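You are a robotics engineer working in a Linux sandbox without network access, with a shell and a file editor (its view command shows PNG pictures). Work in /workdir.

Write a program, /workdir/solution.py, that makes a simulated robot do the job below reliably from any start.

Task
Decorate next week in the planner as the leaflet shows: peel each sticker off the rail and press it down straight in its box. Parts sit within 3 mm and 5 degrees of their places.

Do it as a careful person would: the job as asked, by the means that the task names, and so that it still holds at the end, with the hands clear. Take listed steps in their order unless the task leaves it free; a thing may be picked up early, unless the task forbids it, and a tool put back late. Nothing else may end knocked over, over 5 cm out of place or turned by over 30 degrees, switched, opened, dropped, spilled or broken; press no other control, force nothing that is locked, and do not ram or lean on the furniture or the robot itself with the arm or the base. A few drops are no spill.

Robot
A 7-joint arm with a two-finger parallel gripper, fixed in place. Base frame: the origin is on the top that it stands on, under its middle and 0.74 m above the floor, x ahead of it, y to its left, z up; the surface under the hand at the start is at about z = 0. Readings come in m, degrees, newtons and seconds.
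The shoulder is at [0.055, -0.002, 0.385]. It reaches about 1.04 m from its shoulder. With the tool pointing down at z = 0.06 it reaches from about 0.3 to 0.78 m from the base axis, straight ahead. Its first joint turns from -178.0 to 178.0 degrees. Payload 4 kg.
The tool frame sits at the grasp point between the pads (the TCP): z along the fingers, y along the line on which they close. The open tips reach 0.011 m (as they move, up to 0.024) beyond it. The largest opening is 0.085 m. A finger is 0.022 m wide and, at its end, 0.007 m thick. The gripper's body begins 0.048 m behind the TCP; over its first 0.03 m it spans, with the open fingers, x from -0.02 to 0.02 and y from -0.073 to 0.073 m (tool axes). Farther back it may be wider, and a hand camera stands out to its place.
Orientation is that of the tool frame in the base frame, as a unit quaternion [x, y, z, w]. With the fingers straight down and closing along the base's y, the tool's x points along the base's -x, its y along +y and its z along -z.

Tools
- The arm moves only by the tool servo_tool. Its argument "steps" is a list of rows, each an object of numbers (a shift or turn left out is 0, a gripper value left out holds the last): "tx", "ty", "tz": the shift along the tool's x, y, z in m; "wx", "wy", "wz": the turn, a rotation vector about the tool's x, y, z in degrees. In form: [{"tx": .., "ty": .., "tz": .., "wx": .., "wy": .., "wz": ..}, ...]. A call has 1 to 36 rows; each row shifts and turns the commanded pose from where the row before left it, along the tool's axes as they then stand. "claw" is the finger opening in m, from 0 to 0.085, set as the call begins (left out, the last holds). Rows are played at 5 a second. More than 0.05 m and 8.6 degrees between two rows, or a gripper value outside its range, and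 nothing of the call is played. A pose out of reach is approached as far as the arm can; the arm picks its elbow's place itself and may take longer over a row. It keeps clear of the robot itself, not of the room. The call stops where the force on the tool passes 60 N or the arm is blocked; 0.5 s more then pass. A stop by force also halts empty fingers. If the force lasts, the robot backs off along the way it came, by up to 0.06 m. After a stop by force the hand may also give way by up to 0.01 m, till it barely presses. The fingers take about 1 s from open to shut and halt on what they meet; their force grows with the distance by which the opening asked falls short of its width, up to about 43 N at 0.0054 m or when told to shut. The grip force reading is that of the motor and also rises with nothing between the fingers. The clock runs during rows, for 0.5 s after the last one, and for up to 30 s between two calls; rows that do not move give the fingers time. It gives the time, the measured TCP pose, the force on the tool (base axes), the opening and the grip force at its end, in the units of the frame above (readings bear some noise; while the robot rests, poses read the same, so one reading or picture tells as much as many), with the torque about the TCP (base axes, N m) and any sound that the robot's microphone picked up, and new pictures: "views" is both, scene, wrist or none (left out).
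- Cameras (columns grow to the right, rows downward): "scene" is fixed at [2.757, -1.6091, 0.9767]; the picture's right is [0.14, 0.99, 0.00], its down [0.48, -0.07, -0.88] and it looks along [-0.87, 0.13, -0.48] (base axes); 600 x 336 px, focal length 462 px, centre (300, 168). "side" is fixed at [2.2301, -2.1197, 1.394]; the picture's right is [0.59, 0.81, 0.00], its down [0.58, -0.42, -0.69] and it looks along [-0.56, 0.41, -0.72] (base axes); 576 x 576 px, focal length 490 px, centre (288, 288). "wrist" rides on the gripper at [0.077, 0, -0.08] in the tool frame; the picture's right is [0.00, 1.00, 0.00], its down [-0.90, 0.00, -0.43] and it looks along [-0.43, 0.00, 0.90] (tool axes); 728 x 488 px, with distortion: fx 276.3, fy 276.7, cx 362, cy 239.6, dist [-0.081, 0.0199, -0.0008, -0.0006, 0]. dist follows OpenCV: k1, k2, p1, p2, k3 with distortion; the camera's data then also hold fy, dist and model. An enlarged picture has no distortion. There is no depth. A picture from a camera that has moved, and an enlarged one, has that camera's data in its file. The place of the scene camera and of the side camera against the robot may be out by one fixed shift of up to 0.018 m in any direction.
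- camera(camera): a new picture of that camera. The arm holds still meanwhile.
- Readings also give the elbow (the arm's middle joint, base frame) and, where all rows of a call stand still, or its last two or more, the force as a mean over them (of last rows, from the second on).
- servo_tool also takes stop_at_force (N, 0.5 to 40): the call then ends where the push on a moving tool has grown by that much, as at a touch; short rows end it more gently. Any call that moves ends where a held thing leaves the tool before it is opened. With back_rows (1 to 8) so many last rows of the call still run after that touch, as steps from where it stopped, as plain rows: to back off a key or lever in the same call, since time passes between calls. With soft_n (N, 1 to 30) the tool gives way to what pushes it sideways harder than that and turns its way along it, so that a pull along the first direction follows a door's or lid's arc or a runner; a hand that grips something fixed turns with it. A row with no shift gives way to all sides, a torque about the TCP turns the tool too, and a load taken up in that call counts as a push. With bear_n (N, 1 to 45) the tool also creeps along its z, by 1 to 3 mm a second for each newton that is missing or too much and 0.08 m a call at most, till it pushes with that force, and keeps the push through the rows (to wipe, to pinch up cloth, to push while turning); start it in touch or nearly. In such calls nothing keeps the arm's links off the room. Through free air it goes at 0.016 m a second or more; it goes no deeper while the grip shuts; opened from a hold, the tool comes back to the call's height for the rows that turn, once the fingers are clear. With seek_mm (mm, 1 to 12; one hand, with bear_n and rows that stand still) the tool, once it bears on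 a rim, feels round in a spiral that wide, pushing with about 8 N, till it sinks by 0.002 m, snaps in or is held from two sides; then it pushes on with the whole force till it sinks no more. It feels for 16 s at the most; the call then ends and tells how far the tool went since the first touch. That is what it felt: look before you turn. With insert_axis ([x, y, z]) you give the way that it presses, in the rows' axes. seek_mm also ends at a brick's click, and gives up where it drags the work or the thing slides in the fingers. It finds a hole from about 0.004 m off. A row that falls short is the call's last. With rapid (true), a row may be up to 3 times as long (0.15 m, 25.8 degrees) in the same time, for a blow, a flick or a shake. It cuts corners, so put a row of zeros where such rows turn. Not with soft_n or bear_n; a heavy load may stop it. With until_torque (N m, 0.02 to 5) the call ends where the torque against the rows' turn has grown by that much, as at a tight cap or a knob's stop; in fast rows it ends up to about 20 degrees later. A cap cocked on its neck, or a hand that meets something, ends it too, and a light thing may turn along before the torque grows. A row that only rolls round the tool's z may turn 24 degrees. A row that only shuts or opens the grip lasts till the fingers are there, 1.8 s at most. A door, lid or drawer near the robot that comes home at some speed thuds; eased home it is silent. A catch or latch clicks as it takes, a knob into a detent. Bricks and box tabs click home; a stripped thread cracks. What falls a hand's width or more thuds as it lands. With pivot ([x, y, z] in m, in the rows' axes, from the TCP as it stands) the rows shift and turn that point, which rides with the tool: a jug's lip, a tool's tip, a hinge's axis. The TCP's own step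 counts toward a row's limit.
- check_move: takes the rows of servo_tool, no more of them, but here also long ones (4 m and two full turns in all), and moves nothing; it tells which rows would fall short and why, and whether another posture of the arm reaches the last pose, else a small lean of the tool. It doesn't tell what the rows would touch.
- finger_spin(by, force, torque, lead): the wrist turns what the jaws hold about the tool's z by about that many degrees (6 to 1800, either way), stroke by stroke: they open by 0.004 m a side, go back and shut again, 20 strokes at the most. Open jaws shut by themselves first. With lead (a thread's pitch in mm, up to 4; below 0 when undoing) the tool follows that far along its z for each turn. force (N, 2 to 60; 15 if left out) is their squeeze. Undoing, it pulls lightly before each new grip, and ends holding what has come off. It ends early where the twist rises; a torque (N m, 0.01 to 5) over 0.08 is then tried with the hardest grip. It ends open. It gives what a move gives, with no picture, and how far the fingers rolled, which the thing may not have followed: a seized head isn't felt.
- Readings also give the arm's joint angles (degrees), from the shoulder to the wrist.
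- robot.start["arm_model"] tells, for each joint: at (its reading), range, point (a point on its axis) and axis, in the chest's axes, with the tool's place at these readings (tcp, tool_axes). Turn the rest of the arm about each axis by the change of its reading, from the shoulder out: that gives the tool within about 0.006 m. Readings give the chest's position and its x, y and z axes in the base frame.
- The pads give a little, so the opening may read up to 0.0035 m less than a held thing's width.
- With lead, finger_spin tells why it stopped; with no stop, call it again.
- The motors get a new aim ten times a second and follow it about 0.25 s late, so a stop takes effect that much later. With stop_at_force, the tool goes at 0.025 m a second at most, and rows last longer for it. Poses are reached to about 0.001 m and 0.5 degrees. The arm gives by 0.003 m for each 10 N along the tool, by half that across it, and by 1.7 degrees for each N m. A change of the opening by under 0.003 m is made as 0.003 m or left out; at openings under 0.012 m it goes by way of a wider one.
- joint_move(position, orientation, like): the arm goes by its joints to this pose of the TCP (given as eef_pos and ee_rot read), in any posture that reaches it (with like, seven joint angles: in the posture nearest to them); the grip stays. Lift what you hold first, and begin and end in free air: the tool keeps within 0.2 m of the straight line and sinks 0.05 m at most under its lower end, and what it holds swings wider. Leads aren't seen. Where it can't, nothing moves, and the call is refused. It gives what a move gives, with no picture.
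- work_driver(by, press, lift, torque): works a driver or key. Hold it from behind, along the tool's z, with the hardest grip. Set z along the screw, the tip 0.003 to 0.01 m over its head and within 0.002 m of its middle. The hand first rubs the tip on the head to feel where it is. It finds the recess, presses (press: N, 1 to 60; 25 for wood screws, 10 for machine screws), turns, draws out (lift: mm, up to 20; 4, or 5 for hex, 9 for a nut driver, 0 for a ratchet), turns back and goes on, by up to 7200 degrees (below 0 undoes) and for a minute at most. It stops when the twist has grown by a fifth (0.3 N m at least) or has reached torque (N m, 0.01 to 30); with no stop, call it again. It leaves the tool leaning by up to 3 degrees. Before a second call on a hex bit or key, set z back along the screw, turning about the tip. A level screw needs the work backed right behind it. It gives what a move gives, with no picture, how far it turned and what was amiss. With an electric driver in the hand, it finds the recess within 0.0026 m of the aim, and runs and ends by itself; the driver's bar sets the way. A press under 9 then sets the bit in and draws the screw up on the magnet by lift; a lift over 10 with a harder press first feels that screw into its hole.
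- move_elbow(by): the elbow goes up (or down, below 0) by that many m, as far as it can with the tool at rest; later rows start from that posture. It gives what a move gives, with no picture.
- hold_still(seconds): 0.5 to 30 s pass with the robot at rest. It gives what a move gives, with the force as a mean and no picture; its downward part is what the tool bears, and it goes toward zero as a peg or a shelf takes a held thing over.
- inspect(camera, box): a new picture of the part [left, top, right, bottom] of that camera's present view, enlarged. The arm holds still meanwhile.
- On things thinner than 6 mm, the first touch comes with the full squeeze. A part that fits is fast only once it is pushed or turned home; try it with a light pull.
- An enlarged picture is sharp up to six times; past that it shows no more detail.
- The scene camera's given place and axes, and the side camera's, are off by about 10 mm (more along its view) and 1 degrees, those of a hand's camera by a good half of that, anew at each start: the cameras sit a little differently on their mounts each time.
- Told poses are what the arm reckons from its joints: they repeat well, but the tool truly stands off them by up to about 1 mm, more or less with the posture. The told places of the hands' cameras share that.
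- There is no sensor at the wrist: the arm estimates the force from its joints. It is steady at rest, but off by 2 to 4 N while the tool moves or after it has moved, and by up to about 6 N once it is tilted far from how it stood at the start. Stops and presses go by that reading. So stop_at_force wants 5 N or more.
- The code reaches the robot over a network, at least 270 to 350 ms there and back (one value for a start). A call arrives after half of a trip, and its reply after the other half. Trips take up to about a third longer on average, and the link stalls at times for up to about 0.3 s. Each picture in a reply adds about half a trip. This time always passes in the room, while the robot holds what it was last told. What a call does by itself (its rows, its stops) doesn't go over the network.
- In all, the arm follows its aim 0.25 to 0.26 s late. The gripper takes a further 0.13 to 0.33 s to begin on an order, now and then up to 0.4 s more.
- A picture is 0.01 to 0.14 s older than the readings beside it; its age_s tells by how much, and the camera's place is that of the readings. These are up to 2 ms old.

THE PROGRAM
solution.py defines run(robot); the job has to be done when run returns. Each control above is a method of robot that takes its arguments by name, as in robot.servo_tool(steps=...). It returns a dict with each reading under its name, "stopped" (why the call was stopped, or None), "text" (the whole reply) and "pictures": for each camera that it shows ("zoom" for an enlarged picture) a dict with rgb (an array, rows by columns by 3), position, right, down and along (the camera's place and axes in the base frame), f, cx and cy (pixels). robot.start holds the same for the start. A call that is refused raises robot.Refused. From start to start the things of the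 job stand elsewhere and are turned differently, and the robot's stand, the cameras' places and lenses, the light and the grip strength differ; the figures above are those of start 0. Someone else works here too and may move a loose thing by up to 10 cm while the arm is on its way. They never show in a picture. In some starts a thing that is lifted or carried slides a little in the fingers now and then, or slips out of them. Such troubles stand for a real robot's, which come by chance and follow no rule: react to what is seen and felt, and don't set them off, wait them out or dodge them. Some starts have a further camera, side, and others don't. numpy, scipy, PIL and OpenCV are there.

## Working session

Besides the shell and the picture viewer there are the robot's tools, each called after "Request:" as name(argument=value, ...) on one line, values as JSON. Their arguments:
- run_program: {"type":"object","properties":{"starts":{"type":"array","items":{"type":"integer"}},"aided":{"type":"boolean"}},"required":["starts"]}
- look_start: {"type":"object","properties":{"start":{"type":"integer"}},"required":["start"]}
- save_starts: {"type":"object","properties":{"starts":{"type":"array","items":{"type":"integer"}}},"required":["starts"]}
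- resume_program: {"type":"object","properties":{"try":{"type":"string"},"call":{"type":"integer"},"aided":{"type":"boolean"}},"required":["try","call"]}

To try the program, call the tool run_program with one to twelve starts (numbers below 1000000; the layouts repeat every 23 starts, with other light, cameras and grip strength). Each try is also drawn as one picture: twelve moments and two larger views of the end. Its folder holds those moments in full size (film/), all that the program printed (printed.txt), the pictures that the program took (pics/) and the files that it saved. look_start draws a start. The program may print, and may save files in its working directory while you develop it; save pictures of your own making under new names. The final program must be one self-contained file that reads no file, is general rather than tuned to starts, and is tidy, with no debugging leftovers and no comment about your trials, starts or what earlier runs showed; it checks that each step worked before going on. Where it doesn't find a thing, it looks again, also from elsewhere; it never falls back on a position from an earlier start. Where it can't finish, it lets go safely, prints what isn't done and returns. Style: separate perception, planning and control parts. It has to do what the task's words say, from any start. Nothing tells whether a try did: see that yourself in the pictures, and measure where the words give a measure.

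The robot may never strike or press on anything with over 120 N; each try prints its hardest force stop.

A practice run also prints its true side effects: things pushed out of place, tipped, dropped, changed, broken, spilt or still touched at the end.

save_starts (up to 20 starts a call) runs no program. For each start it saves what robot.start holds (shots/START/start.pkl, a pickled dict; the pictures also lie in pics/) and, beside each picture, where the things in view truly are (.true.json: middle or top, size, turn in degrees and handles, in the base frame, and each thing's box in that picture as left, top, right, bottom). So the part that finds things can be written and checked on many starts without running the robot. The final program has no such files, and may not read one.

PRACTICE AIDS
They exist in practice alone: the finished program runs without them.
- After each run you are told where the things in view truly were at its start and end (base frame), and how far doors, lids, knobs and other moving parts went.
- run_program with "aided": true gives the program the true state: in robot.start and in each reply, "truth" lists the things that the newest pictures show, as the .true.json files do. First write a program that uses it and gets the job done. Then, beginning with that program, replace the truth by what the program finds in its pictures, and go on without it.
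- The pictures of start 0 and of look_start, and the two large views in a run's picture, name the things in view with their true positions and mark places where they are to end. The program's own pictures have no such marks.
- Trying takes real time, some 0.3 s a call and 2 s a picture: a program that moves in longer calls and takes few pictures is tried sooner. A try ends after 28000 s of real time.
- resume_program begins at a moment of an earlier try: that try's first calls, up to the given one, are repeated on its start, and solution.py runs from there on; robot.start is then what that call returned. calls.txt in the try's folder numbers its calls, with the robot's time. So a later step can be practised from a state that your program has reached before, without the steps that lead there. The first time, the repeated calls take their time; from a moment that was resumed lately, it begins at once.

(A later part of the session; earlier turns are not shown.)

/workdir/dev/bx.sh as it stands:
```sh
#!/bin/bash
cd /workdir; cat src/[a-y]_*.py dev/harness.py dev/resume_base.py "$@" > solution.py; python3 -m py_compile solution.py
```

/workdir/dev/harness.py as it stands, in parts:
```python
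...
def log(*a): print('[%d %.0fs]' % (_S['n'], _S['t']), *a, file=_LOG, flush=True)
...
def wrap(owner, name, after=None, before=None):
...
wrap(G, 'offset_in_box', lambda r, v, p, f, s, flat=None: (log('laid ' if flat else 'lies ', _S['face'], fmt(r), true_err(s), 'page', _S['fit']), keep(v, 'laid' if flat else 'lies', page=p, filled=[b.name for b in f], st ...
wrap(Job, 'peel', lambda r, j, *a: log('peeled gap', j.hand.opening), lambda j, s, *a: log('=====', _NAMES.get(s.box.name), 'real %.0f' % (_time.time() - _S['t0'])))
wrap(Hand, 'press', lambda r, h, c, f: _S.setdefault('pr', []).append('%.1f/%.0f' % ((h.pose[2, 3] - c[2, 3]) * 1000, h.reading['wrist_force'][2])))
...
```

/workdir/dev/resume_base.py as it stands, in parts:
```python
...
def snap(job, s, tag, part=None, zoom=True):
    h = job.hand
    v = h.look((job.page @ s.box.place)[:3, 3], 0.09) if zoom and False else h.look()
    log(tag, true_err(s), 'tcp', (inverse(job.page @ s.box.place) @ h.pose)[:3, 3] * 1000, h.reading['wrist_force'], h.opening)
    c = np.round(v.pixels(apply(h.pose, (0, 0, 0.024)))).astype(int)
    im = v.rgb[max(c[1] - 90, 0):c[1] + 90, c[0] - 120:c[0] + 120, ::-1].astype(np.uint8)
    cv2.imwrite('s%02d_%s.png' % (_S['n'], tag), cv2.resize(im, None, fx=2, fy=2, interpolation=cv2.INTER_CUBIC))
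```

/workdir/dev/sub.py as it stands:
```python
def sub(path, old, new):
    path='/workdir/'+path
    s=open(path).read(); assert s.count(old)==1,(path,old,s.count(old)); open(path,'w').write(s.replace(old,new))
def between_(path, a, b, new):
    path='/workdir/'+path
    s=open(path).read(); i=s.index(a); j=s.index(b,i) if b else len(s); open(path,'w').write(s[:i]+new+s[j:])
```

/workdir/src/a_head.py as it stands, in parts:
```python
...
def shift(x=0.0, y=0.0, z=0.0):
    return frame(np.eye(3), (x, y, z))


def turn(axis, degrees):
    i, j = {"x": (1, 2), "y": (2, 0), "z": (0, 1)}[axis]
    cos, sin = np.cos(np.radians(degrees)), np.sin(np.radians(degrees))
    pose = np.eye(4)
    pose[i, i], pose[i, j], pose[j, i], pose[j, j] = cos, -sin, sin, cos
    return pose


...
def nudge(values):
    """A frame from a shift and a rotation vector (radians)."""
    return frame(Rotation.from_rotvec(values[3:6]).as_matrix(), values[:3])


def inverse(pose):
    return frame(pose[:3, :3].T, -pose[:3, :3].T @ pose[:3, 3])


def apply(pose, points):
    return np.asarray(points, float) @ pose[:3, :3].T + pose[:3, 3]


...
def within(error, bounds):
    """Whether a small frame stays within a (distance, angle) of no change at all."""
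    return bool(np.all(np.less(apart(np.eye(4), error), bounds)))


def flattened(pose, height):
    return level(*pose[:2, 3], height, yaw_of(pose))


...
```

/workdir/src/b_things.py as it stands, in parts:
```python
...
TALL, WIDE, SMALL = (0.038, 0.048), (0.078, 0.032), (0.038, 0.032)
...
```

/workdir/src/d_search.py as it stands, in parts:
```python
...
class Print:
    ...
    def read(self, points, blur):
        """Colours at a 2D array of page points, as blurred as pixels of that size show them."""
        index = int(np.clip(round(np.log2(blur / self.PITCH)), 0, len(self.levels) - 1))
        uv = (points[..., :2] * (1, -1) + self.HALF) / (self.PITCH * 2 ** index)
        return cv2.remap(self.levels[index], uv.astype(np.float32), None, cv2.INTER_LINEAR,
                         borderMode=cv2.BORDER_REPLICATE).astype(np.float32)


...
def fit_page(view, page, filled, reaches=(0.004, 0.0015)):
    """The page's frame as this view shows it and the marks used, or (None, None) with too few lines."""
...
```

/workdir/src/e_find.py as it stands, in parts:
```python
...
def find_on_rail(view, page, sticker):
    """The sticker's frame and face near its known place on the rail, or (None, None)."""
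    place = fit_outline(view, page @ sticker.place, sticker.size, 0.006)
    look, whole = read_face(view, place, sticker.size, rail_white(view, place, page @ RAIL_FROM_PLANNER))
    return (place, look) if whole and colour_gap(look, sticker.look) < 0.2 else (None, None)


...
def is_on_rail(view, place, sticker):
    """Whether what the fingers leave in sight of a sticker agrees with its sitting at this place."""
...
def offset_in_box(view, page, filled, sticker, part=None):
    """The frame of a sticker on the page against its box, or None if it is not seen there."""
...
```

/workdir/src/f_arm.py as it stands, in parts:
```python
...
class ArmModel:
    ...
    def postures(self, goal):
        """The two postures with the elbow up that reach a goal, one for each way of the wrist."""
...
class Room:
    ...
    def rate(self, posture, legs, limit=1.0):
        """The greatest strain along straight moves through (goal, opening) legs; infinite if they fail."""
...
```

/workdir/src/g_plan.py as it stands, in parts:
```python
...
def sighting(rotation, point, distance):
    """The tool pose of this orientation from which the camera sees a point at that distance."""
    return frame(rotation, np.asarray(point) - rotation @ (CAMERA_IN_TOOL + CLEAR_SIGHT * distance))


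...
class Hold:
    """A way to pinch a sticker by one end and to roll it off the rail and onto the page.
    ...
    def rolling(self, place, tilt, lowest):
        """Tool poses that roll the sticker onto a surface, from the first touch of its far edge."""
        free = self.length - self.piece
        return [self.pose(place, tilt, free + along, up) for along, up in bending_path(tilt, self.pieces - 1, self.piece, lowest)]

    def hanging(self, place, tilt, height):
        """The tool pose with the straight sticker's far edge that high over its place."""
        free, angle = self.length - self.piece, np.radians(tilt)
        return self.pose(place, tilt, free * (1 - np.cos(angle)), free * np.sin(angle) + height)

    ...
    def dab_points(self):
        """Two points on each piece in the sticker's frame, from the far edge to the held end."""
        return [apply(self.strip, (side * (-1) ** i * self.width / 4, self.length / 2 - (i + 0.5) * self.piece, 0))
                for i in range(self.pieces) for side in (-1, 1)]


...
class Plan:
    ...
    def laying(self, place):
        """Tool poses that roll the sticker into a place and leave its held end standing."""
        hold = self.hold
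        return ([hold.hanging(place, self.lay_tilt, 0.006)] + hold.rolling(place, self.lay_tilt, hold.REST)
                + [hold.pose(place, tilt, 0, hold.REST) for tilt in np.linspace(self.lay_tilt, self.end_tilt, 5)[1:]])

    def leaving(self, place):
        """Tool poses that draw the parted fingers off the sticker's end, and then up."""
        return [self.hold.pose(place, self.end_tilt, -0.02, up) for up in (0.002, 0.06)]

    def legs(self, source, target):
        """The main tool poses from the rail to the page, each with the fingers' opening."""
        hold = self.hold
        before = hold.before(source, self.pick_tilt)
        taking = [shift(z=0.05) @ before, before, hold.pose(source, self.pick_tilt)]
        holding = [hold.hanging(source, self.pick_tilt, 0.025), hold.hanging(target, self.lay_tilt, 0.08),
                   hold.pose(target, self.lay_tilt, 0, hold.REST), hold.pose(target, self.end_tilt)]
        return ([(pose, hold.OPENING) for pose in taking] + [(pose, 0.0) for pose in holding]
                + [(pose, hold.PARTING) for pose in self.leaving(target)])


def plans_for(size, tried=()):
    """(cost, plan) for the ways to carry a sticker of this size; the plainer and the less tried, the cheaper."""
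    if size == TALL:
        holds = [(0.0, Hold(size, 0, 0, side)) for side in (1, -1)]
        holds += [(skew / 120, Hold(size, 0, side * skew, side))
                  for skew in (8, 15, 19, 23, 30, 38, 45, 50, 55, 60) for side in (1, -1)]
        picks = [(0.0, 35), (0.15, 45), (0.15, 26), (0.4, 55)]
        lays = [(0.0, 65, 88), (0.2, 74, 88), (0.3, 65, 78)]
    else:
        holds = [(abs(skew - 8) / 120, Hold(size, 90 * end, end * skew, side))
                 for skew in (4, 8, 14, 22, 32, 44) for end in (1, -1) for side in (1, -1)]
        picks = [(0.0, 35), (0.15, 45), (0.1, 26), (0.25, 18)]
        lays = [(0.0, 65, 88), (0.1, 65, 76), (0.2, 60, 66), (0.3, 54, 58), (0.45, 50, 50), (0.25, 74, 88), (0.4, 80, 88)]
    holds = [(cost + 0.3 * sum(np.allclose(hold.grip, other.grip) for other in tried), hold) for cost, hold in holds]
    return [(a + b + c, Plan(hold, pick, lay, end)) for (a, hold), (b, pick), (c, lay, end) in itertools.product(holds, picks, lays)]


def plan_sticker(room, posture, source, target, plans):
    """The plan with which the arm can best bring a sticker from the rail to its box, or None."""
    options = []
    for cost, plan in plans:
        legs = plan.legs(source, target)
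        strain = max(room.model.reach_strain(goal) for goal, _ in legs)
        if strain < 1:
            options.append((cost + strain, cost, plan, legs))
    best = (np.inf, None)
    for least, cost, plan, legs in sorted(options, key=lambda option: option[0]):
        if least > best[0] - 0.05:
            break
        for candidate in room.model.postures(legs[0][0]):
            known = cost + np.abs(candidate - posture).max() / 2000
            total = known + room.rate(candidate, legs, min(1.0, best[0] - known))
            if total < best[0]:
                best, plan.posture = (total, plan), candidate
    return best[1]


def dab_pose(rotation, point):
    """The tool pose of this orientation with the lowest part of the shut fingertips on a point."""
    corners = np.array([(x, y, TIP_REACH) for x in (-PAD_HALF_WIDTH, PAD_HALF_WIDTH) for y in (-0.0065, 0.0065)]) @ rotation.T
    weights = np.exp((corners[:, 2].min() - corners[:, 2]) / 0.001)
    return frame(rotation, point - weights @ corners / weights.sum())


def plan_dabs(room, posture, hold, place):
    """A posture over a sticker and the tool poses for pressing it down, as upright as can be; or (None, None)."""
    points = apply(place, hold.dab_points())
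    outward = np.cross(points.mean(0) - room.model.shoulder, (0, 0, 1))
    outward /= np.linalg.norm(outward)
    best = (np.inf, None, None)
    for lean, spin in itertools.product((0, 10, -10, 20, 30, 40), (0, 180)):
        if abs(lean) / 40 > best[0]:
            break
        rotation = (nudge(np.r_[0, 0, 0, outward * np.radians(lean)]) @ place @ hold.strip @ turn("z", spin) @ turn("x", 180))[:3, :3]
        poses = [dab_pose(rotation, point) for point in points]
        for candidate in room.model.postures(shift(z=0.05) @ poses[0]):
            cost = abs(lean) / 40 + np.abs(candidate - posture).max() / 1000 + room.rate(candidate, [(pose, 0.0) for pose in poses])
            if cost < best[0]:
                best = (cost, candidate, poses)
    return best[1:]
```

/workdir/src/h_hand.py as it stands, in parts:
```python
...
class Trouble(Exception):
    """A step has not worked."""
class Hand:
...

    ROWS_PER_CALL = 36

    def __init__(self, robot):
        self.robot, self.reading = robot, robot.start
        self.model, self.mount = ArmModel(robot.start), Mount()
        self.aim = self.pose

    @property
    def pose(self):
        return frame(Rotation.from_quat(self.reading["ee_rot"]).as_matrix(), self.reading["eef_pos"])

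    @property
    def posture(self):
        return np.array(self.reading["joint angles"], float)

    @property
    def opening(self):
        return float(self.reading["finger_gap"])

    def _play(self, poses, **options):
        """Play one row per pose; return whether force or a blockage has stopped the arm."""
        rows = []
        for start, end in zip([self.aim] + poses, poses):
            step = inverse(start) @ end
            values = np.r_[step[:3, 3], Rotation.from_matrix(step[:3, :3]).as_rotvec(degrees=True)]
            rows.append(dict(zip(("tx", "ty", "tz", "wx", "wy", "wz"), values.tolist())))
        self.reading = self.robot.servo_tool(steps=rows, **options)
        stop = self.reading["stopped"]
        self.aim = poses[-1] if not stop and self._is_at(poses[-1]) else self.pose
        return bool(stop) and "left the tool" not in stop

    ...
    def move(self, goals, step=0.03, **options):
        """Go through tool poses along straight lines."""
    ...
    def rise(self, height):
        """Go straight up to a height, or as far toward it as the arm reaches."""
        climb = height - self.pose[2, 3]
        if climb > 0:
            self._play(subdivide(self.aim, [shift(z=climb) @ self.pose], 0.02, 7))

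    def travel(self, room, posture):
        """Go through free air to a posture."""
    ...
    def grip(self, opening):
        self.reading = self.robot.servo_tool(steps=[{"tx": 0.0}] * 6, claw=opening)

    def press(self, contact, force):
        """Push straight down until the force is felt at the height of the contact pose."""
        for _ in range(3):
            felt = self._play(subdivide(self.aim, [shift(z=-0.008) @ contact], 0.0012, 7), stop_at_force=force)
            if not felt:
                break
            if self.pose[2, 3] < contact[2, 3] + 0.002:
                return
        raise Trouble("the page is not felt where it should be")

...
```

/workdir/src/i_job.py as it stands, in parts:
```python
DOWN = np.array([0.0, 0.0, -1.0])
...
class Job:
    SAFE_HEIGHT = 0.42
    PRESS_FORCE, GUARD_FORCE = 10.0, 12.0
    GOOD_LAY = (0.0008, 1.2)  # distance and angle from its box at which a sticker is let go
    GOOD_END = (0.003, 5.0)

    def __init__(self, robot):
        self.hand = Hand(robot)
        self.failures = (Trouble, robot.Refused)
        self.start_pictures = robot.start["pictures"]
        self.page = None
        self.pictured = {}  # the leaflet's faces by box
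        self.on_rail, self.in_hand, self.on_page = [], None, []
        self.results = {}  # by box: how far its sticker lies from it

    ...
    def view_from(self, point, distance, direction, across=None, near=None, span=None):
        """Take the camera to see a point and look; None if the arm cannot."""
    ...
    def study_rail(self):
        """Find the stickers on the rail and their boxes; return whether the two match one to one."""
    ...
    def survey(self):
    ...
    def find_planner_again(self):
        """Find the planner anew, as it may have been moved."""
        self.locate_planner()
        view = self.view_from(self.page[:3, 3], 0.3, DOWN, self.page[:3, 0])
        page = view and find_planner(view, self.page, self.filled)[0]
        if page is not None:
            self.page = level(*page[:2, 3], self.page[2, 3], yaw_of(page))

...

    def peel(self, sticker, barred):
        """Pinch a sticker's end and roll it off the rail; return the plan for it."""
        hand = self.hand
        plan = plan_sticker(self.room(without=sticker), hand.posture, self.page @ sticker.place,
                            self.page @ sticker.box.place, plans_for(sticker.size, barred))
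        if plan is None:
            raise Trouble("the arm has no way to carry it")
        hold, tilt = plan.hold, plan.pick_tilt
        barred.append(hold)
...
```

View /workdir/pics/a.png

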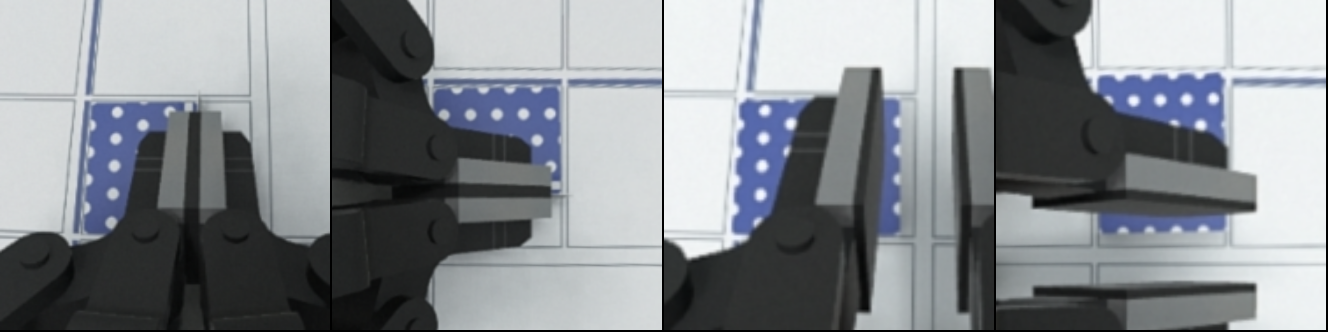

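```bash
cd /workdir; python3 - <<'EOF'
exec(open('/workdir/dev/sub.py').read())
between_('src/g_plan.py','def plan_dabs(',None,'''def plan_dabs(room, posture, hold, place):
    """A posture from which the camera sees a lying sticker and the shut fingers can go on to press it down,
    as upright as can be; or None."""
    outward = np.cross(place[:3, 3] - room.model.shoulder, (0, 0, 1))
    outward /= np.linalg.norm(outward)
    best = (np.inf, None)
    for lean, spin in itertools.product((0, 10, -10, 20, 30, 40), (0, 180)):
        if abs(lean) / 40 > best[0]:
            break
        rotation = (nudge(np.r_[0, 0, 0, outward * np.radians(lean)]) @ place @ hold.strip @ turn("z", spin) @ turn("x", 180))[:3, :3]
        dabs = [dab_pose(rotation, point) for point in apply(place, hold.dab_points())]
        legs = [(pose, 0.0) for pose in [shift(z=0.02) @ dabs[0]] + dabs]
        for candidate in room.model.postures(sighting(rotation, place[:3, 3], 0.17)):
            cost = abs(lean) / 40 + np.abs(candidate - posture).max() / 1000 + room.rate(candidate, legs)
            if cost < best[0]:
                best = (cost, candidate)
    return best[1]
''')
between_('src/g_plan.py','    def legs(self, source, target):','def plans_for','''    def legs(self, source, target):
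        """The main tool poses from the rail, or with no source from the air, to the page, each with the fingers' opening."""
        hold, legs = self.hold, []
        if source is not None:
            before = hold.before(source, self.pick_tilt)
            legs += [(pose, hold.OPENING) for pose in (shift(z=0.05) @ before, before, hold.pose(source, self.pick_tilt))]
            legs += [(hold.hanging(source, self.pick_tilt, 0.025), 0.0)]
        legs += [(pose, 0.0) for pose in (hold.hanging(target, self.lay_tilt, 0.08),
                                          hold.pose(target, self.lay_tilt, 0, hold.REST), hold.pose(target, self.end_tilt))]
        return legs + [(pose, hold.PARTING) for pose in self.leaving(target)]


''')
between_('src/g_plan.py','def plans_for','def plan_sticker','''def holds_for(size, tried=()):
    """(cost, hold) for the ways to pinch a sticker of this size; the plainer and the less tried, the cheaper."""
    if size == TALL:
        holds = [(skew / 120, Hold(size, 0, side * skew, side))
                 for skew in (0, 8, 15, 19, 23, 30, 38, 45, 50, 55, 60) for side in (1, -1)]
    else:
        holds = [(abs(skew - 8) / 120, Hold(size, 90 * end, end * skew, side))
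                 for skew in (4, 8, 14, 22, 32, 44) for end in (1, -1) for side in (1, -1)]
    return [(cost + 0.3 * sum(np.allclose(hold.grip, other.grip) for other in tried), hold) for cost, hold in holds]


def plans_for(size, holds):
    """(cost, plan) for the ways to carry a sticker with these (cost, hold)s."""
    if size == TALL:
        picks = [(0.0, 35), (0.15, 45), (0.15, 26), (0.4, 55)]
        lays = [(0.0, 65, 88), (0.2, 74, 88), (0.3, 65, 78)]
    else:
        picks = [(0.0, 35), (0.15, 45), (0.1, 26), (0.25, 18)]
        lays = [(0.0, 65, 88), (0.1, 65, 76), (0.2, 60, 66), (0.3, 54, 58), (0.45, 50, 50), (0.25, 74, 88), (0.4, 80, 88)]
    return [(a + b + c, Plan(hold, pick, lay, end)) for (a, hold), (b, pick), (c, lay, end) in itertools.product(holds, picks, lays)]


''')
sub('src/h_hand.py','''    def _play(self, poses, **options):''','''    @property
    def holds(self):
        """Whether the shut fingers have a sticker between them."""
        return 0.0002 <= self.opening < 0.003

    def _play(self, poses, **options):''')
sub('src/h_hand.py','[shift(z=-0.008) @ contact], 0.0012, 7)','[shift(z=-0.016) @ contact], 0.002, 7)')
sub('src/h_hand.py','[{"tx": 0.0}] * 6','[{"tx": 0.0}] * 3')
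sub('src/i_job.py','GOOD_LAY = (0.0008, 1.2)','GOOD_LAY = (0.0012, 1.5)')
sub('src/i_job.py','self.on_rail, self.in_hand, self.on_page = [], None, []','self.on_rail, self.on_page = [], []')
between_('src/i_job.py','    def peel(self',None,'''    def peel(self, sticker, tried):
        """Pinch a sticker's end and roll it off the rail; return the plan for it."""
        hand = self.hand
        plan = plan_sticker(self.room(without=sticker), hand.posture, self.page @ sticker.place,
                            self.page @ sticker.box.place, plans_for(sticker.size, holds_for(sticker.size, tried)))
        if plan is None:
            raise Trouble("the arm has no way to carry it")
        hold, tilt = plan.hold, plan.pick_tilt
        view = self.view_from((self.page @ sticker.place)[:3, 3], 0.2, DOWN, near=plan.posture, span=0.11)
        source, look = find_on_rail(view, self.page, sticker) if view else (None, None)
        if source is None:
            raise Trouble("it is not where it was on the rail")
        sticker.look = look
        before = hold.before(source, tilt)
        hand.travel(self.room(), plan.posture)
        try:
            hand.move([shift(z=0.05) @ before, before], 0.01, stop_at_force=self.GUARD_FORCE, claw=hold.OPENING)
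            if not is_on_rail(hand.look(), source, sticker):
                raise Trouble("it has moved")
            tried.append(hold)
            hand.move([hold.pose(source, tilt)], 0.005, stop_at_force=self.GUARD_FORCE)
        except self.failures:
            hand.move([shift(z=max(hand.pose[2, 3] - before[2, 3], 0)) @ before, shift(z=0.05) @ before], 0.01)
            raise
        hand.grip(0.0)
        hand.move(hold.rolling(source, tilt, 0.0)[::-1] + [hold.hanging(source, tilt, 0.025)], 0.006)
        if not hand.holds:
            raise Trouble("the fingers are empty")
        self.on_rail.remove(sticker)
        return plan

    def lay(self, sticker, plan):
        """Roll the held sticker into its box, and lift and lay it anew until it lies well; return its aimed place."""
        hand, hold, box = self.hand, plan.hold, sticker.box
        hand.move([hold.hanging(self.page @ box.place, plan.lay_tilt, 0.08)], 0.045)
        page, _ = fit_page(hand.look(), self.page, self.filled)
        if page is None:
            raise Trouble("the planner is not where it was")
        place = flattened(page @ box.place, self.page[2, 3])
        for tries_left in range(3, -1, -1):
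            path = plan.laying(place)
            hand.move(path[:1])
            hand.move(path[1:], 0.006)
            error = offset_in_box(hand.look(), self.page, self.filled, sticker, hold.lying)
            if error is not None and (within(error, self.GOOD_LAY) or not tries_left):
                return place
            hand.move(path[::-1], 0.006)
            if error is None:
                raise Trouble("it is not seen in its box")
            place = place @ inverse(error)

    def release(self, sticker, plan, place):
        """Make the sticker fast at its first bend and draw the fingers off its end."""
        hand, hold = self.hand, plan.hold
        hand.press(hold.pose(place, plan.end_tilt), self.PRESS_FORCE)
        hand.grip(hold.PARTING)
        away, above = plan.leaving(place)
        hand.move([away], 0.002)
        hand.move([above])

    def put_in_box(self, sticker, plan):
        """Lay the held sticker and let it go, starting over while it is still in the fingers."""
        hand = self.hand
        for attempt in range(4):
            try:
                if attempt:
                    plan = self.return_to_box(sticker, plan.hold)
                self.release(sticker, plan, self.lay(sticker, plan))
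            except self.failures as trouble:
                print(f"{sticker.box.name}: {trouble}")
                hand.rise(0.16)
            hand.grip(0.0)
            if not hand.holds:
                return
        raise Trouble(f"the sticker for {sticker.box.name} stays in the fingers")

    def return_to_box(self, sticker, hold):
        """Find the planner anew and bring the held sticker over its box; return the plan for laying it."""
        self.find_planner_again()
        room = self.room()
        plan = plan_sticker(room, self.hand.posture, None, self.page @ sticker.box.place, plans_for(sticker.size, [(0.0, hold)]))
        if plan is None:
            raise Trouble("the arm has no way to lay it")
        self.hand.travel(room, plan.posture)
        return plan

    def press_down(self, sticker, hold):
        """Press each piece of the lying sticker with the shut fingers, and see where it ends."""
        hand, room, place = self.hand, self.room(), self.page @ sticker.box.place
        posture = plan_dabs(room, hand.posture, hold, place)
        if posture is None:
            raise Trouble("the arm cannot press it")
        hand.travel(room, posture)
        lookout = hand.aim
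        error = offset_in_box(hand.look(), self.page, self.filled, sticker)
        if error is None:
            raise Trouble("it is not seen in its box")
        dabs = [dab_pose(lookout[:3, :3], point) for point in apply(place @ error, hold.dab_points())]
        way = [shift(z=0.02) @ dabs[0]]
        for dab in dabs:
            hand.move(way + [shift(z=0.005) @ dab])
            hand.press(dab, self.PRESS_FORCE)
            way = [shift(z=0.005) @ dab]
        hand.move([shift(z=0.02) @ dabs[-1], lookout])
        self.results[sticker.box] = offset_in_box(hand.look(), self.page, self.filled, sticker)

    # ------------------------------------------------------------------------------------------- all stickers

    def decorate(self):
        """Do the tall stickers first, as they are in the way of the fingers that take the wide ones."""
        failed, tried = dict.fromkeys(self.pictured, 0), {box: [] for box in self.pictured}
        while waiting := [sticker for sticker in self.on_rail if sticker.box and failed[sticker.box] < 4]:
            sticker = min(waiting, key=lambda sticker: failed[sticker.box] + 1.5 * (sticker.size == WIDE))
            try:
                plan = self.peel(sticker, tried[sticker.box])
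            except self.failures as trouble:
                print(f"{sticker.box.name}: {trouble}")
                failed[sticker.box] += 1
                self.find_planner_again()
                self.study_rail()
                continue
            self.put_in_box(sticker, plan)
            self.on_page.append(sticker)
            for attempt in range(3):
                try:
                    self.press_down(sticker, plan.hold)
                    break
                except self.failures as trouble:
                    print(f"{sticker.box.name}: {trouble}")
                    self.find_planner_again()

    def report(self):
        undone = [box.name for box in self.pictured if self.results.get(box) is None or not within(self.results[box], self.GOOD_END)]
        if not self.pictured:
            print("Not done: no sticker is placed.")
        else:
            print("Not done: " + ", ".join(undone) if undone else f"Done: all {len(self.pictured)} stickers are in their boxes.")


def run(robot):
    job = Job(robot)
    try:
        job.survey()
        job.decorate()
    except job.failures as trouble:
        print("Stopped:", trouble)
    job.hand.rise(0.25)
    job.report()
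''')
sub('dev/harness.py',"wrap(Job, 'peel',","wrap(Job, 'lay', lambda r, j, *a: log('tcp err', (j.page[:3, :3].T @ (j.hand.pose - j.hand.aim)[:3, 3]) * 1000))\nwrap(Job, 'peel',")
EOF
cat > dev/v1.py <<'EOF'

import random
def _release(self, sticker, plan, place):
    h, hold = self.hand, plan.hold
    rnd = random.Random(str(np.round(self.page[:2, 3], 3)) + sticker.box.name)
    var = rnd.choice(['A', 'A', 'B', 'C', 'C', 'D', 'D'])
    log('VARIANT', var)
    away, above = plan.leaving(place)
    if var != 'B': h.press(hold.pose(place, plan.end_tilt), 10)
    if var in 'AB':
        h.grip(0.013); snap(self, sticker, 'open'); h.move([away], 0.002)
    elif var == 'C':
        h.grip(0.048 if plan.end_tilt > 80 else 0.013); snap(self, sticker, 'open')
        if plan.end_tilt > 80: above = hold.pose(place, plan.end_tilt, 0, 0.06)
        else: h.move([away], 0.002)
    elif var == 'D':
        h.move([away], 0.004, claw=0.013)
    snap(self, sticker, 'away')
    h.move([above])
Job.release = _release
_dp = Hold.dab_points
Hold.dab_points = lambda s: _dp(s)[::2]
EOF
dev/bx.sh dev/v1.py
```

```text
(no output)
```

Request:
run_program(starts=[1,3,5,16], aided=true)

```text
start 1: the program ran to its end; ended at 707 s after 331 calls; force stops 0; side effects: week purple is still touched; picture: runs/022_start1/film.png
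truly, at the start (base frame, m): blue dotted sticker middle [0.846, 0.238, 0.079], turned -180.0 degrees; yellow sunflower sticker middle [0.785, 0.238, 0.079], turned -180.0 degrees; purple garland sticker middle [0.704, 0.239, 0.079], turned -180.0 degrees; green gingham sticker middle [0.623, 0.238, 0.079], turned -180.0 degrees; black night-flower sticker middle [0.562, 0.238, 0.079], turned -180.0 degrees; teal checklist sticker middle [0.501, 0.238, 0.079], turned -180.0 degrees; red pinstripe sticker middle [0.44, 0.238, 0.079], turned -180.0 degrees; orange striped sticker middle [0.358, 0.239, 0.079], turned -180.0 degrees; pink paw-print sticker middle [0.277, 0.238, 0.079], turned -180.0 degrees; brown leopard sticker middle [0.216, 0.238, 0.079], turned -180.0 degrees; sticker board middle [0.53, 0.36, 0.04], turned -180.0 degrees; open weekly planner middle [0.53, 0.402, 0.024], turned -180.0 degrees; layout leaflet middle [0.471, -0.022, 0.133], turned -163.0 degrees
truly, at the end (base frame, m): blue dotted sticker middle [0.395, 0.442, 0.02], turned -178.0 degrees; yellow sunflower sticker middle [0.785, 0.238, 0.079], turned -180.0 degrees; purple garland sticker middle [0.707, 0.642, 0.405], turned -125.0 degrees; green gingham sticker middle [0.56, 0.464, 0.02], turned -179.0 degrees; black night-flower sticker middle [0.478, 0.392, 0.02], turned -179.0 degrees; teal checklist sticker middle [0.686, 0.344, 0.02], turned -178.0 degrees; red pinstripe sticker middle [0.358, 0.38, 0.02], turned -177.0 degrees; orange striped sticker middle [0.358, 0.24, 0.079], turned -180.0 degrees; brown leopard sticker middle [0.605, 0.333, 0.02], turned -179.0 degrees
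MON row 2: it is not where it was on the rail
MON row 2: it is not where it was on the rail
SAT-SUN strip: it found no way there; nothing moved
SAT-SUN strip: it found no way there; nothing moved
SAT-SUN strip: it found no way there; nothing moved
Stopped: the sticker for SAT-SUN strip stays in the fingers
Not done: MON row 2, TUE row 1, WED row 3, SUN row 2, MON-TUE strip, SAT-SUN strip

start 3: the program ran to its end; ended at 987 s after 461 calls; force stops 0; side effects: none; picture: runs/022_start3/film.png
truly, at the start (base frame, m): blue dotted sticker middle [0.846, 0.238, 0.079], turned -180.0 degrees; yellow sunflower sticker middle [0.785, 0.238, 0.079], turned -180.0 degrees; purple garland sticker middle [0.704, 0.239, 0.079], turned -180.0 degrees; green gingham sticker middle [0.623, 0.238, 0.079], turned -180.0 degrees; black night-flower sticker middle [0.562, 0.238, 0.079], turned -180.0 degrees; teal checklist sticker middle [0.501, 0.238, 0.079], turned -180.0 degrees; red pinstripe sticker middle [0.44, 0.238, 0.079], turned -180.0 degrees; orange striped sticker middle [0.358, 0.239, 0.079], turned -180.0 degrees; pink paw-print sticker middle [0.277, 0.238, 0.079], turned -180.0 degrees; brown leopard sticker middle [0.216, 0.238, 0.079], turned -180.0 degrees; open weekly planner middle [0.53, 0.402, 0.024], turned -180.0 degrees; sticker board middle [0.53, 0.36, 0.04], turned -180.0 degrees; layout leaflet middle [0.479, 0.057, 0.133], turned 175.0 degrees
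truly, at the end (base frame, m): blue dotted sticker middle [0.395, 0.435, 0.02], turned -176.0 degrees; yellow sunflower sticker middle [0.785, 0.238, 0.079], turned 180.0 degrees; purple garland sticker middle [0.374, 0.483, 0.02], turned -178.0 degrees; green gingham sticker middle [0.562, 0.453, 0.02], turned -179.0 degrees; black night-flower sticker middle [0.48, 0.386, 0.02], turned -179.0 degrees; teal checklist sticker middle [0.686, 0.335, 0.02], turned -179.0 degrees; red pinstripe sticker middle [0.357, 0.382, 0.02], turned -179.0 degrees; orange striped sticker middle [0.358, 0.239, 0.079], turned 180.0 degrees; pink paw-print sticker middle [0.438, 0.329, 0.02], turned -177.0 degrees; brown leopard sticker middle [0.607, 0.335, 0.02], turned -178.0 degrees; sticker board middle [0.53, 0.36, 0.04], turned 180.0 degrees; layout leaflet middle [0.479, 0.057, 0.133], turned 175.0 degrees; open weekly planner middle [0.521, 0.396, 0.024], turned -178.0 degrees
MON row 2: it is not where it was on the rail
SUN row 2: the planner is not where it was
MON row 2: it is not where it was on the rail
MON-TUE strip: it is not where it was on the rail
MON row 2: it is not where it was on the rail
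MON row 2: it is not where it was on the rail
Not done: MON row 2, WED row 3, MON-TUE strip

start 5: the program ran to its end; ended at 871 s after 414 calls; force stops 0; side effects: none; picture: runs/022_start5/film.png
truly, at the start (base frame, m): blue dotted sticker middle [0.204, -0.188, 0.079], turned 0.0 degrees; yellow sunflower sticker middle [0.265, -0.188, 0.079], turned 0.0 degrees; purple garland sticker middle [0.346, -0.19, 0.079], turned 0.0 degrees; green gingham sticker middle [0.427, -0.188, 0.079], turned 0.0 degrees; black night-flower sticker middle [0.488, -0.188, 0.079], turned 0.0 degrees; teal checklist sticker middle [0.549, -0.188, 0.079], turned 0.0 degrees; red pinstripe sticker middle [0.61, -0.188, 0.079], turned 0.0 degrees; orange striped sticker middle [0.692, -0.19, 0.079], turned 0.0 degrees; pink paw-print sticker middle [0.773, -0.188, 0.079], turned 0.0 degrees; brown leopard sticker middle [0.834, -0.188, 0.079], turned 0.0 degrees; layout leaflet middle [0.543, -0.003, 0.133], turned -3.0 degrees; sticker board middle [0.52, -0.31, 0.04], turned 0.0 degrees; open weekly planner middle [0.52, -0.352, 0.024], turned 0.0 degrees
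truly, at the end (base frame, m): blue dotted sticker middle [0.631, -0.402, 0.02], turned -2.0 degrees; yellow sunflower sticker middle [0.384, -0.338, 0.02], turned -2.0 degrees; purple garland sticker middle [0.66, -0.448, 0.02], turned -2.0 degrees; green gingham sticker middle [0.464, -0.396, 0.021], turned -2.0 degrees; black night-flower sticker middle [0.552, -0.346, 0.02], turned -2.0 degrees; teal checklist sticker middle [0.346, -0.282, 0.02], turned -2.0 degrees; red pinstripe sticker middle [0.675, -0.334, 0.02], turned -1.0 degrees; orange striped sticker middle [0.692, -0.19, 0.079], turned 0.0 degrees; pink paw-print sticker middle [0.594, -0.286, 0.02], turned -2.0 degrees; brown leopard sticker middle [0.834, -0.189, 0.079], turned 0.0 degrees; sticker board middle [0.52, -0.31, 0.04], turned 0.0 degrees; layout leaflet middle [0.543, -0.003, 0.133], turned -3.0 degrees; open weekly planner middle [0.508, -0.353, 0.024], turned -2.0 degrees
TUE row 1: it has moved
TUE row 1: it is not where it was on the rail
MON-TUE strip: the arm has no way to carry it
MON-TUE strip: the arm has no way to carry it
MON-TUE strip: the arm has no way to carry it
Not done: TUE row 1, SUN row 2, MON-TUE strip

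start 16: the program ran to its end; ended at 881 s after 397 calls; force stops 0; side effects: none; picture: runs/022_start16/film.png
truly, at the start (base frame, m): blue dotted sticker middle [0.204, 0.212, 0.079], turned 0.0 degrees; yellow sunflower sticker middle [0.265, 0.212, 0.079], turned 0.0 degrees; purple garland sticker middle [0.346, 0.21, 0.079], turned 0.0 degrees; green gingham sticker middle [0.428, 0.212, 0.079], turned 0.0 degrees; black night-flower sticker middle [0.489, 0.212, 0.079], turned 0.0 degrees; teal checklist sticker middle [0.55, 0.212, 0.079], turned 0.0 degrees; red pinstripe sticker middle [0.611, 0.212, 0.079], turned 0.0 degrees; orange striped sticker middle [0.692, 0.21, 0.079], turned 0.0 degrees; pink paw-print sticker middle [0.773, 0.212, 0.079], turned 0.0 degrees; brown leopard sticker middle [0.834, 0.212, 0.079], turned 0.0 degrees; layout leaflet middle [0.4, 0.465, 0.133], turned -12.0 degrees; sticker board middle [0.52, 0.09, 0.04], turned 0.0 degrees; open weekly planner middle [0.52, 0.048, 0.024], turned 0.0 degrees
truly, at the end (base frame, m): blue dotted sticker middle [0.204, 0.212, 0.079], turned 0.0 degrees; yellow sunflower sticker middle [0.393, 0.056, 0.02], turned 0.0 degrees; purple garland sticker middle [0.346, 0.21, 0.079], turned 0.0 degrees; green gingham sticker middle [0.474, 0.0, 0.02], turned 0.0 degrees; black night-flower sticker middle [0.559, 0.056, 0.02], turned 0.0 degrees; teal checklist sticker middle [0.352, 0.096, 0.02], turned 0.0 degrees; red pinstripe sticker middle [0.681, 0.056, 0.02], turned 0.0 degrees; orange striped sticker middle [0.41, -0.04, 0.02], turned 11.0 degrees; pink paw-print sticker middle [0.6, 0.11, 0.02], turned 0.0 degrees; brown leopard sticker middle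 [0.433, 0.109, 0.02], turned 1.0 degrees; layout leaflet middle [0.4, 0.465, 0.133], turned -12.0 degrees; sticker board middle [0.52, 0.09, 0.04], turned 0.0 degrees; open weekly planner middle [0.516, 0.045, 0.024], turned 0.0 degrees
SAT row 3: there is no free way for the arm
MON row 2: there is no free way for the arm
NOTES row 1: there is no free way for the arm
SAT row 3: there is no free way for the arm
SAT-SUN strip: the arm has no way to carry it
MON-TUE strip: it is not seen in its box
SAT row 3: there is no free way for the arm
SAT-SUN strip: the arm has no way to carry it
SAT row 3: there is no free way for the arm
SAT-SUN strip: the arm has no way to carry it
SAT-SUN strip: the arm has no way to carry it
Not done: NOTES row 1, SAT row 3, MON-TUE strip, SAT-SUN strip
```

```bash
cd /workdir; ls -d runs/* | tail -4; for d in $(ls -d runs/* | tail -4); do tail -1 $d/log.txt; ls -l --time-style=full-iso $d/log.txt | cut -c30-; done
```

```text
runs/022_start1
runs/022_start16
runs/022_start3
runs/022_start5
[331 707s] end real 2489
4 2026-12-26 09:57:00.110128477 +0000 runs/022_start1/log.txt
[397 880s] end real 4163
1 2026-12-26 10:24:54.734056935 +0000 runs/022_start16/log.txt
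[461 986s] end real 5379
5 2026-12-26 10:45:10.902656904 +0000 runs/022_start3/log.txt
[414 870s] end real 2300
7 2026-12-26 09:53:52.335807528 +0000 runs/022_start5/log.txt
```

```bash
cd /workdir; cp solution.py /tmp/sol_022.py; sed -n '/=====/,$p' runs/022_start5/log.txt | grep -v "still True\|peeled gap\|guess\| planner (" | cut -c1-170 | sed 's/tilt /t/; s/ tcp \[.*//' | head -130
```

```text
[25 68s] ===== blue real 94
[25 68s] plan 0/30 side 1 tilts 35/65/88 [-92.  60.   0. 101. -28.  77.  99.]
[29 74s] on rail (-315.3 164.7 59.0 | 0.0)
[40 101s] laid  0.81 (-1.0 1.0 0.0 | -0.0) TRUE (-1.0 7.7 9.0 | 0.0) t2 z [20. 37.] page (0.0 -0.7 -0.3 | 0.1) n34
[44 112s] laid  0.81 (0.0 -0.5 -0.0 | 0.4) TRUE (0.0 6.7 9.0 | 0.0) t3 z [20. 37.] page (0.1 -0.4 -0.3 | 0.1) n34
[44 112s] tcp err [-0.68 -0.23  1.28]
[44 112s] VARIANT A
[47 116s] open TRUE (0.0 3.7 10.0 | 0.0) t27 z [20. 41.]
[49 120s] away TRUE (0.0 -0.3 0.0 | 0.0) t0 z [20. 20.]
[53 127s] lies  0.95 (0.3 -0.2 0.0 | 0.4) TRUE (0.0 -0.3 0.0 | 0.0) t0 z [20. 20.] page (0.0 -0.4 0.2 | 0.0) n65
[61 142s] lies  0.95 (0.3 -0.2 -0.0 | 0.4) TRUE (0.0 -0.3 0.0 | 0.0) t0 z [20. 20.] page (0.1 -0.5 0.2 | 0.1) n65
[61 142s] presses 0.2/1 -1.0/1 -1.0/2 -0.9/2
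[61 142s] ===== yellow real 287
[61 142s] plan 0/0 side 1 tilts 35/65/88 [-68.  61.   0.  87. -18.  86.  78.]
[64 149s] on rail (-254.2 164.7 59.0 | 0.0)
[75 175s] laid  0.91 (-1.0 0.3 0.0 | -0.0) TRUE (-1.0 7.7 9.0 | 0.0) t7 z [20. 38.] page (0.3 0.3 0.1 | 0.0) n45
[75 175s] tcp err [-0.49 -0.54  1.06]
[75 175s] VARIANT C
[78 180s] open TRUE (-1.0 -0.3 0.0 | 0.0) t0 z [20. 20.]
[79 180s] away TRUE (-1.0 -0.3 0.0 | 0.0) t0 z [20. 20.]
[83 187s] lies  0.96 (-0.8 0.2 0.0 | -0.0) TRUE (-1.0 -0.3 0.0 | 0.0) t0 z [20. 20.] page (0.2 0.0 -0.1 | 0.1) n48
[91 200s] lies  0.96 (-0.8 0.3 0.0 | -0.0) TRUE (-1.0 -0.3 0.0 | 0.0) t0 z [20. 20.] page (-0.1 0.0 -0.1 | 0.1) n48
[91 200s] presses -0.5/-0 -0.9/1 -1.0/1 -1.0/1
[91 200s] ===== green real 412
[91 200s] plan 0/0 side 1 tilts 35/65/88 [-54.  68.   0.  66. -29.  94.  65.]
[94 207s] on rail (-91.6 164.0 59.0 | 0.0)
[105 232s] laid  0.89 (-1.0 1.3 0.0 | -0.0) TRUE (-1.0 8.7 9.0 | 1.0) t6 z [20. 38.] page (0.0 -0.2 -0.2 | 0.2) n42
[109 242s] laid  0.86 (0.5 -0.7 -0.0 | -0.0) TRUE (-0.0 6.7 9.0 | 0.0) t5 z [20. 38.] page (-0.4 0.1 -0.0 | -0.0) n40
[109 242s] tcp err [0.03 0.08 1.76]
[109 242s] VARIANT B
[111 245s] open TRUE (-0.0 3.7 8.0 | 0.0) t7 z [20. 37.]
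[113 249s] away TRUE (-0.0 -0.3 2.0 | 0.0) t7 z [20. 24.]
[117 255s] lies  0.90 (0.8 -1.0 -0.0 | -0.4) TRUE (-0.0 -0.3 2.0 | 0.0) t7 z [20. 24.] page (-0.6 0.2 -0.3 | -0.0) n47
[125 270s] lies  0.91 (0.8 -1.0 -0.0 | -0.0) TRUE (-0.0 -0.3 1.0 | 0.0) t7 z [20. 22.] page (-0.4 0.2 -0.3 | -0.0) n47
[125 270s] presses -0.9/1 0.8/2 0.6/1
[125 270s] ===== black real 585
[125 270s] plan 0/8 side 1 tilts 35/65/88 [-52.  69.   0.  63. -37.  92.  63.]
[128 276s] on rail (-30.6 163.8 59.0 | 0.0)
[139 301s] laid  0.88 (-0.2 1.7 0.0 | -0.0) TRUE (-0.0 8.7 9.0 | 0.0) t5 z [20. 38.] page (0.2 -0.1 -0.0 | 0.0) n42
[143 310s] laid  0.87 (0.5 -0.7 -0.0 | -0.0) TRUE (1.0 6.7 9.0 | 0.0) t4 z [20. 37.] page (-0.6 0.6 0.3 | 0.1) n41
[143 310s] tcp err [-0.82  0.38 -0.13]
[143 310s] VARIANT C
[146 316s] open TRUE (0.0 -1.3 0.0 | 0.0) t0 z [20. 20.]
[147 316s] away TRUE (0.0 -1.3 0.0 | 0.0) t0 z [20. 20.]
[151 323s] lies  0.94 (0.5 -1.3 0.0 | -0.4) TRUE (0.0 -1.3 0.0 | 0.0) t0 z [20. 20.] page (-1.2 0.7 -0.1 | 0.1) n54
[159 337s] lies  0.94 (0.5 -1.3 0.0 | -0.0) TRUE (0.0 -1.3 0.0 | 0.0) t0 z [20. 20.] page (-1.0 0.7 -0.2 | 0.1) n55
[159 337s] presses -0.7/-0 -0.9/1 -0.9/0 -0.9/0
[159 337s] ===== teal real 755
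[159 337s] plan 0/8 side 1 tilts 35/65/88 [-48.  74.   0.  50. -40.  96.  55.]
[162 342s] on rail (30.2 163.5 59.0 | 0.0)
[173 368s] laid  0.88 (-0.2 1.0 0.0 | -0.8) TRUE (-0.5 7.7 9.0 | 0.0) t7 z [20. 38.] page (-1.0 1.5 -0.2 | 0.1) n29
[173 368s] tcp err [0.01 0.32 0.57]
[173 368s] VARIANT A
[176 373s] open TRUE (-0.5 4.7 8.0 | 0.0) t6 z [20. 36.]
[178 376s] away TRUE (-0.5 0.7 0.0 | 0.0) t0 z [20. 21.]
[182 383s] lies  0.96 (0.0 1.0 -0.0 | 0.4) TRUE (-0.5 0.7 0.0 | 0.0) t0 z [20. 21.] page (-1.0 1.6 -0.1 | 0.1) n24
[190 396s] lies  0.95 (0.0 1.0 0.0 | -0.0) TRUE (-0.5 0.7 0.0 | 0.0) t0 z [20. 20.] page (-0.9 1.4 -0.1 | 0.1) n24
[190 396s] presses -1.2/-0 -1.0/0 -1.0/1 -1.0/1
[190 396s] ===== red real 1214
[190 396s] plan 0/30 side 1 tilts 35/65/88 [-50.  69.   0.  68. -59.  78.  68.]
[193 400s] on rail (91.2 163.3 59.0 | 0.0)
[204 424s] laid  0.86 (-0.0 1.2 0.0 | 0.4) TRUE (-0.5 8.7 8.0 | 0.0) t0 z [20. 36.] page (-1.0 -0.3 -0.0 | 0.1) n15
[208 435s] laid  0.86 (-0.5 -1.2 0.0 | -0.8) TRUE (0.5 5.7 8.0 | 0.0) t0 z [20. 36.] page (-1.1 0.4 -0.1 | 0.2) n15
[212 445s] laid  0.86 (1.8 -1.9 0.0 | 1.6) TRUE (2.1 13.6 8.0 | 2.0) t0 z [20. 36.] page (-1.9 7.3 -1.9 | -0.7) n14
[216 455s] laid  0.86 (0.8 -0.7 0.0 | 1.2) TRUE (1.1 15.6 8.0 | -0.0) t0 z [20. 36.] page (-2.1 7.8 -2.1 | -0.8) n14
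[216 455s] tcp err [-0.62 -0.42  0.58]
[216 455s] VARIANT D
[219 460s] away TRUE (1.0 17.6 0.0 | 1.0) t0 z [20. 21.]
[223 468s] lies  0.91 (1.6 13.6 -0.0 | 0.8) TRUE (1.0 17.6 0.0 | 1.0) t0 z [20. 21.] page (-2.7 -2.2 0.3 | -0.4) n41
[231 482s] lies  0.91 (1.6 13.6 0.0 | 0.8) TRUE (1.0 17.6 0.0 | 1.0) t0 z [20. 20.] page (-2.7 -1.9 0.1 | -0.5) n41
[231 482s] presses 1.0/2 -0.9/2 -1.1/2 -1.0/3
[231 482s] ===== pink real 1491
[231 482s] plan 0/38 side 1 tilts 35/65/88 [-41.  80.   0.  42. -68.  74.  52.]
[234 486s] on rail (253.7 162.5 59.0 | 0.0)
[247 515s] laid  0.80 (1.3 2.4 -0.0 | 2.0) TRUE (0.2 11.2 8.0 | 1.0) t0 z [20. 36.] page (-1.8 -1.9 -0.2 | -0.4) n38
[251 526s] laid  0.69 (-0.2 -5.7 0.0 | -1.6) TRUE (-0.7 7.2 8.0 | -1.0) t0 z [20. 36.] page (-2.2 2.2 0.1 | -0.7) n21
[255 536s] laid  0.74 (0.0 1.0 0.0 | 0.8) TRUE (-0.9 14.2 8.0 | 1.0) t0 z [20. 36.] page (-2.4 2.2 0.1 | -0.7) n20
[255 536s] tcp err [0.23 0.25 1.58]
[255 536s] VARIANT D
[258 541s] away TRUE (-0.7 6.2 0.0 | -0.0) t0 z [20. 20.]
[265 556s] lies  0.88 (0.5 -2.0 0.0 | -1.2) TRUE (-0.7 6.2 0.0 | -0.0) t0 z [20. 20.] page (-2.9 2.9 0.0 | 0.4) n16
[273 570s] lies  0.88 (0.3 -1.8 0.0 | -0.8) TRUE (-0.7 6.2 0.0 | -0.0) t0 z [20. 20.] page (-2.9 2.9 0.4 | 0.3) n17
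[273 570s] presses 1.1/1 -0.9/1 -1.1/0 -0.8/1
[273 570s] ===== brown real 1722
[273 570s] plan 0/50 side 1 tilts 35/65/88 [ -38.   80.    0.   49.   96.  -63. -118.]
[276 574s] on rail (314.5 162.7 59.0 | 0.0)
[281 589s] still False 0.23
[281 589s] TROUBLE it has moved
[287 603s] spot (515.6 -356.0 21.7 | -0.7) true (517.0 -355.0 20.0 | -1.0)
[291 610s] rail -172.5/163.2/0.6 172.7/167.7/0.6
[291 610s] assign ['purple', 'orange'] left ['TUE row 1']
[294 616s] rail -172.2/162.0/0.9 173.4/166.7/0.6 315.0/169.6/0.0
[294 616s] assign ['purple', 'orange', 'brown'] left []
[294 616s] ===== brown real 1782
[294 616s] plan 0/50 side 1 tilts 35/65/88 [ -38.   80.    0.   48.   97.  -63. -119.]
[299 626s] on rail None
[299 626s] TROUBLE it is not where it was on the rail
[302 635s] spot (515.3 -356.0 22.4 | -0.7) true (517.0 -355.0 20.0 | -1.0)
[306 642s] rail -172.3/163.5/0.9 173.2/168.2/0.9
[306 642s] assign ['purple', 'orange'] left ['TUE row 1']
[309 648s] rail -172.2/162.2/0.9 173.6/167.0/1.2 315.0/169.6/-1.2
[309 648s] assign ['purple', 'orange', 'brown'] left []
[309 648s] ===== purple real 1828
[309 648s] plan -90/-14 side 1 tilts 18/60/66 [-99.  69.  -0. 125. -71.  67. 100.]
[313 662s] on rail (-171.8 164.0 59.0 | 0.9)
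[329 696s] laid  0.86 (-6.0 0.3 0.0 | 0.4) TRUE (4.4 -1.5 12.0 | -0.0) t0 z [20. 44.] page None
[334 710s] laid  0.82 (-1.0 -0.8 0.0 | -0.0) TRUE (17.0 -0.5 12.0 | 1.0) t0 z [20. 44.] page None
[338 723s] laid  0.81 (0.3 -0.5 0.0 | -0.4) TRUE (19.0 -0.5 12.0 | 1.0) t0 z [20. 44.] page None
[338 723s] tcp err [ 0.18 -0.53  1.3 ]
[338 723s] VARIANT C
[341 728s] open TRUE (15.0 0.4 12.0 | 1.0) t10 z [20. 44.]
[343 732s] away TRUE (11.0 0.3 0.0 | 0.0) t0 z [20. 20.]
[349 742s] lies  0.94 (0.3 -0.8 0.0 | -0.8) TRUE (11.0 0.3 0.0 | 0.0) t0 z [20. 20.] page None
[359 762s] lies  0.94 (0.3 -0.8 0.0 | -0.8) TRUE (11.0 0.3 0.0 | 0.0) t0 z [20. 20.] page None
[359 762s] presses -2.0/1 -1.7/2 -1.9/1 -1.8/3 -1.7/1
[359 762s] ===== orange real 2129
[359 762s] plan None None
[359 762s] TROUBLE the arm has no way to carry it
[362 771s] spot (506.7 -353.9 21.5 | -2.0) true (508.0 -353.0 20.0 | -2.0)
[366 778s] rail 
[366 778s] assign [] left ['TUE row 1', 'MON-TUE strip']
[369 784s] rail 177.1/168.9/1.8 276.1/165.0/4.2
[369 784s] assign ['orange', None] left ['TUE row 1']
[371 788s] rail 178.4/168.6/1.2
[371 788s] assign ['orange', None] left ['TUE row 1']
[375 794s] rail 
[375 794s] assign ['orange', None] left ['TUE row 1']
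[378 800s] rail 
[378 800s] assign ['orange', None] left ['TUE row 1']
[378 800s] ===== orange real 2187
```

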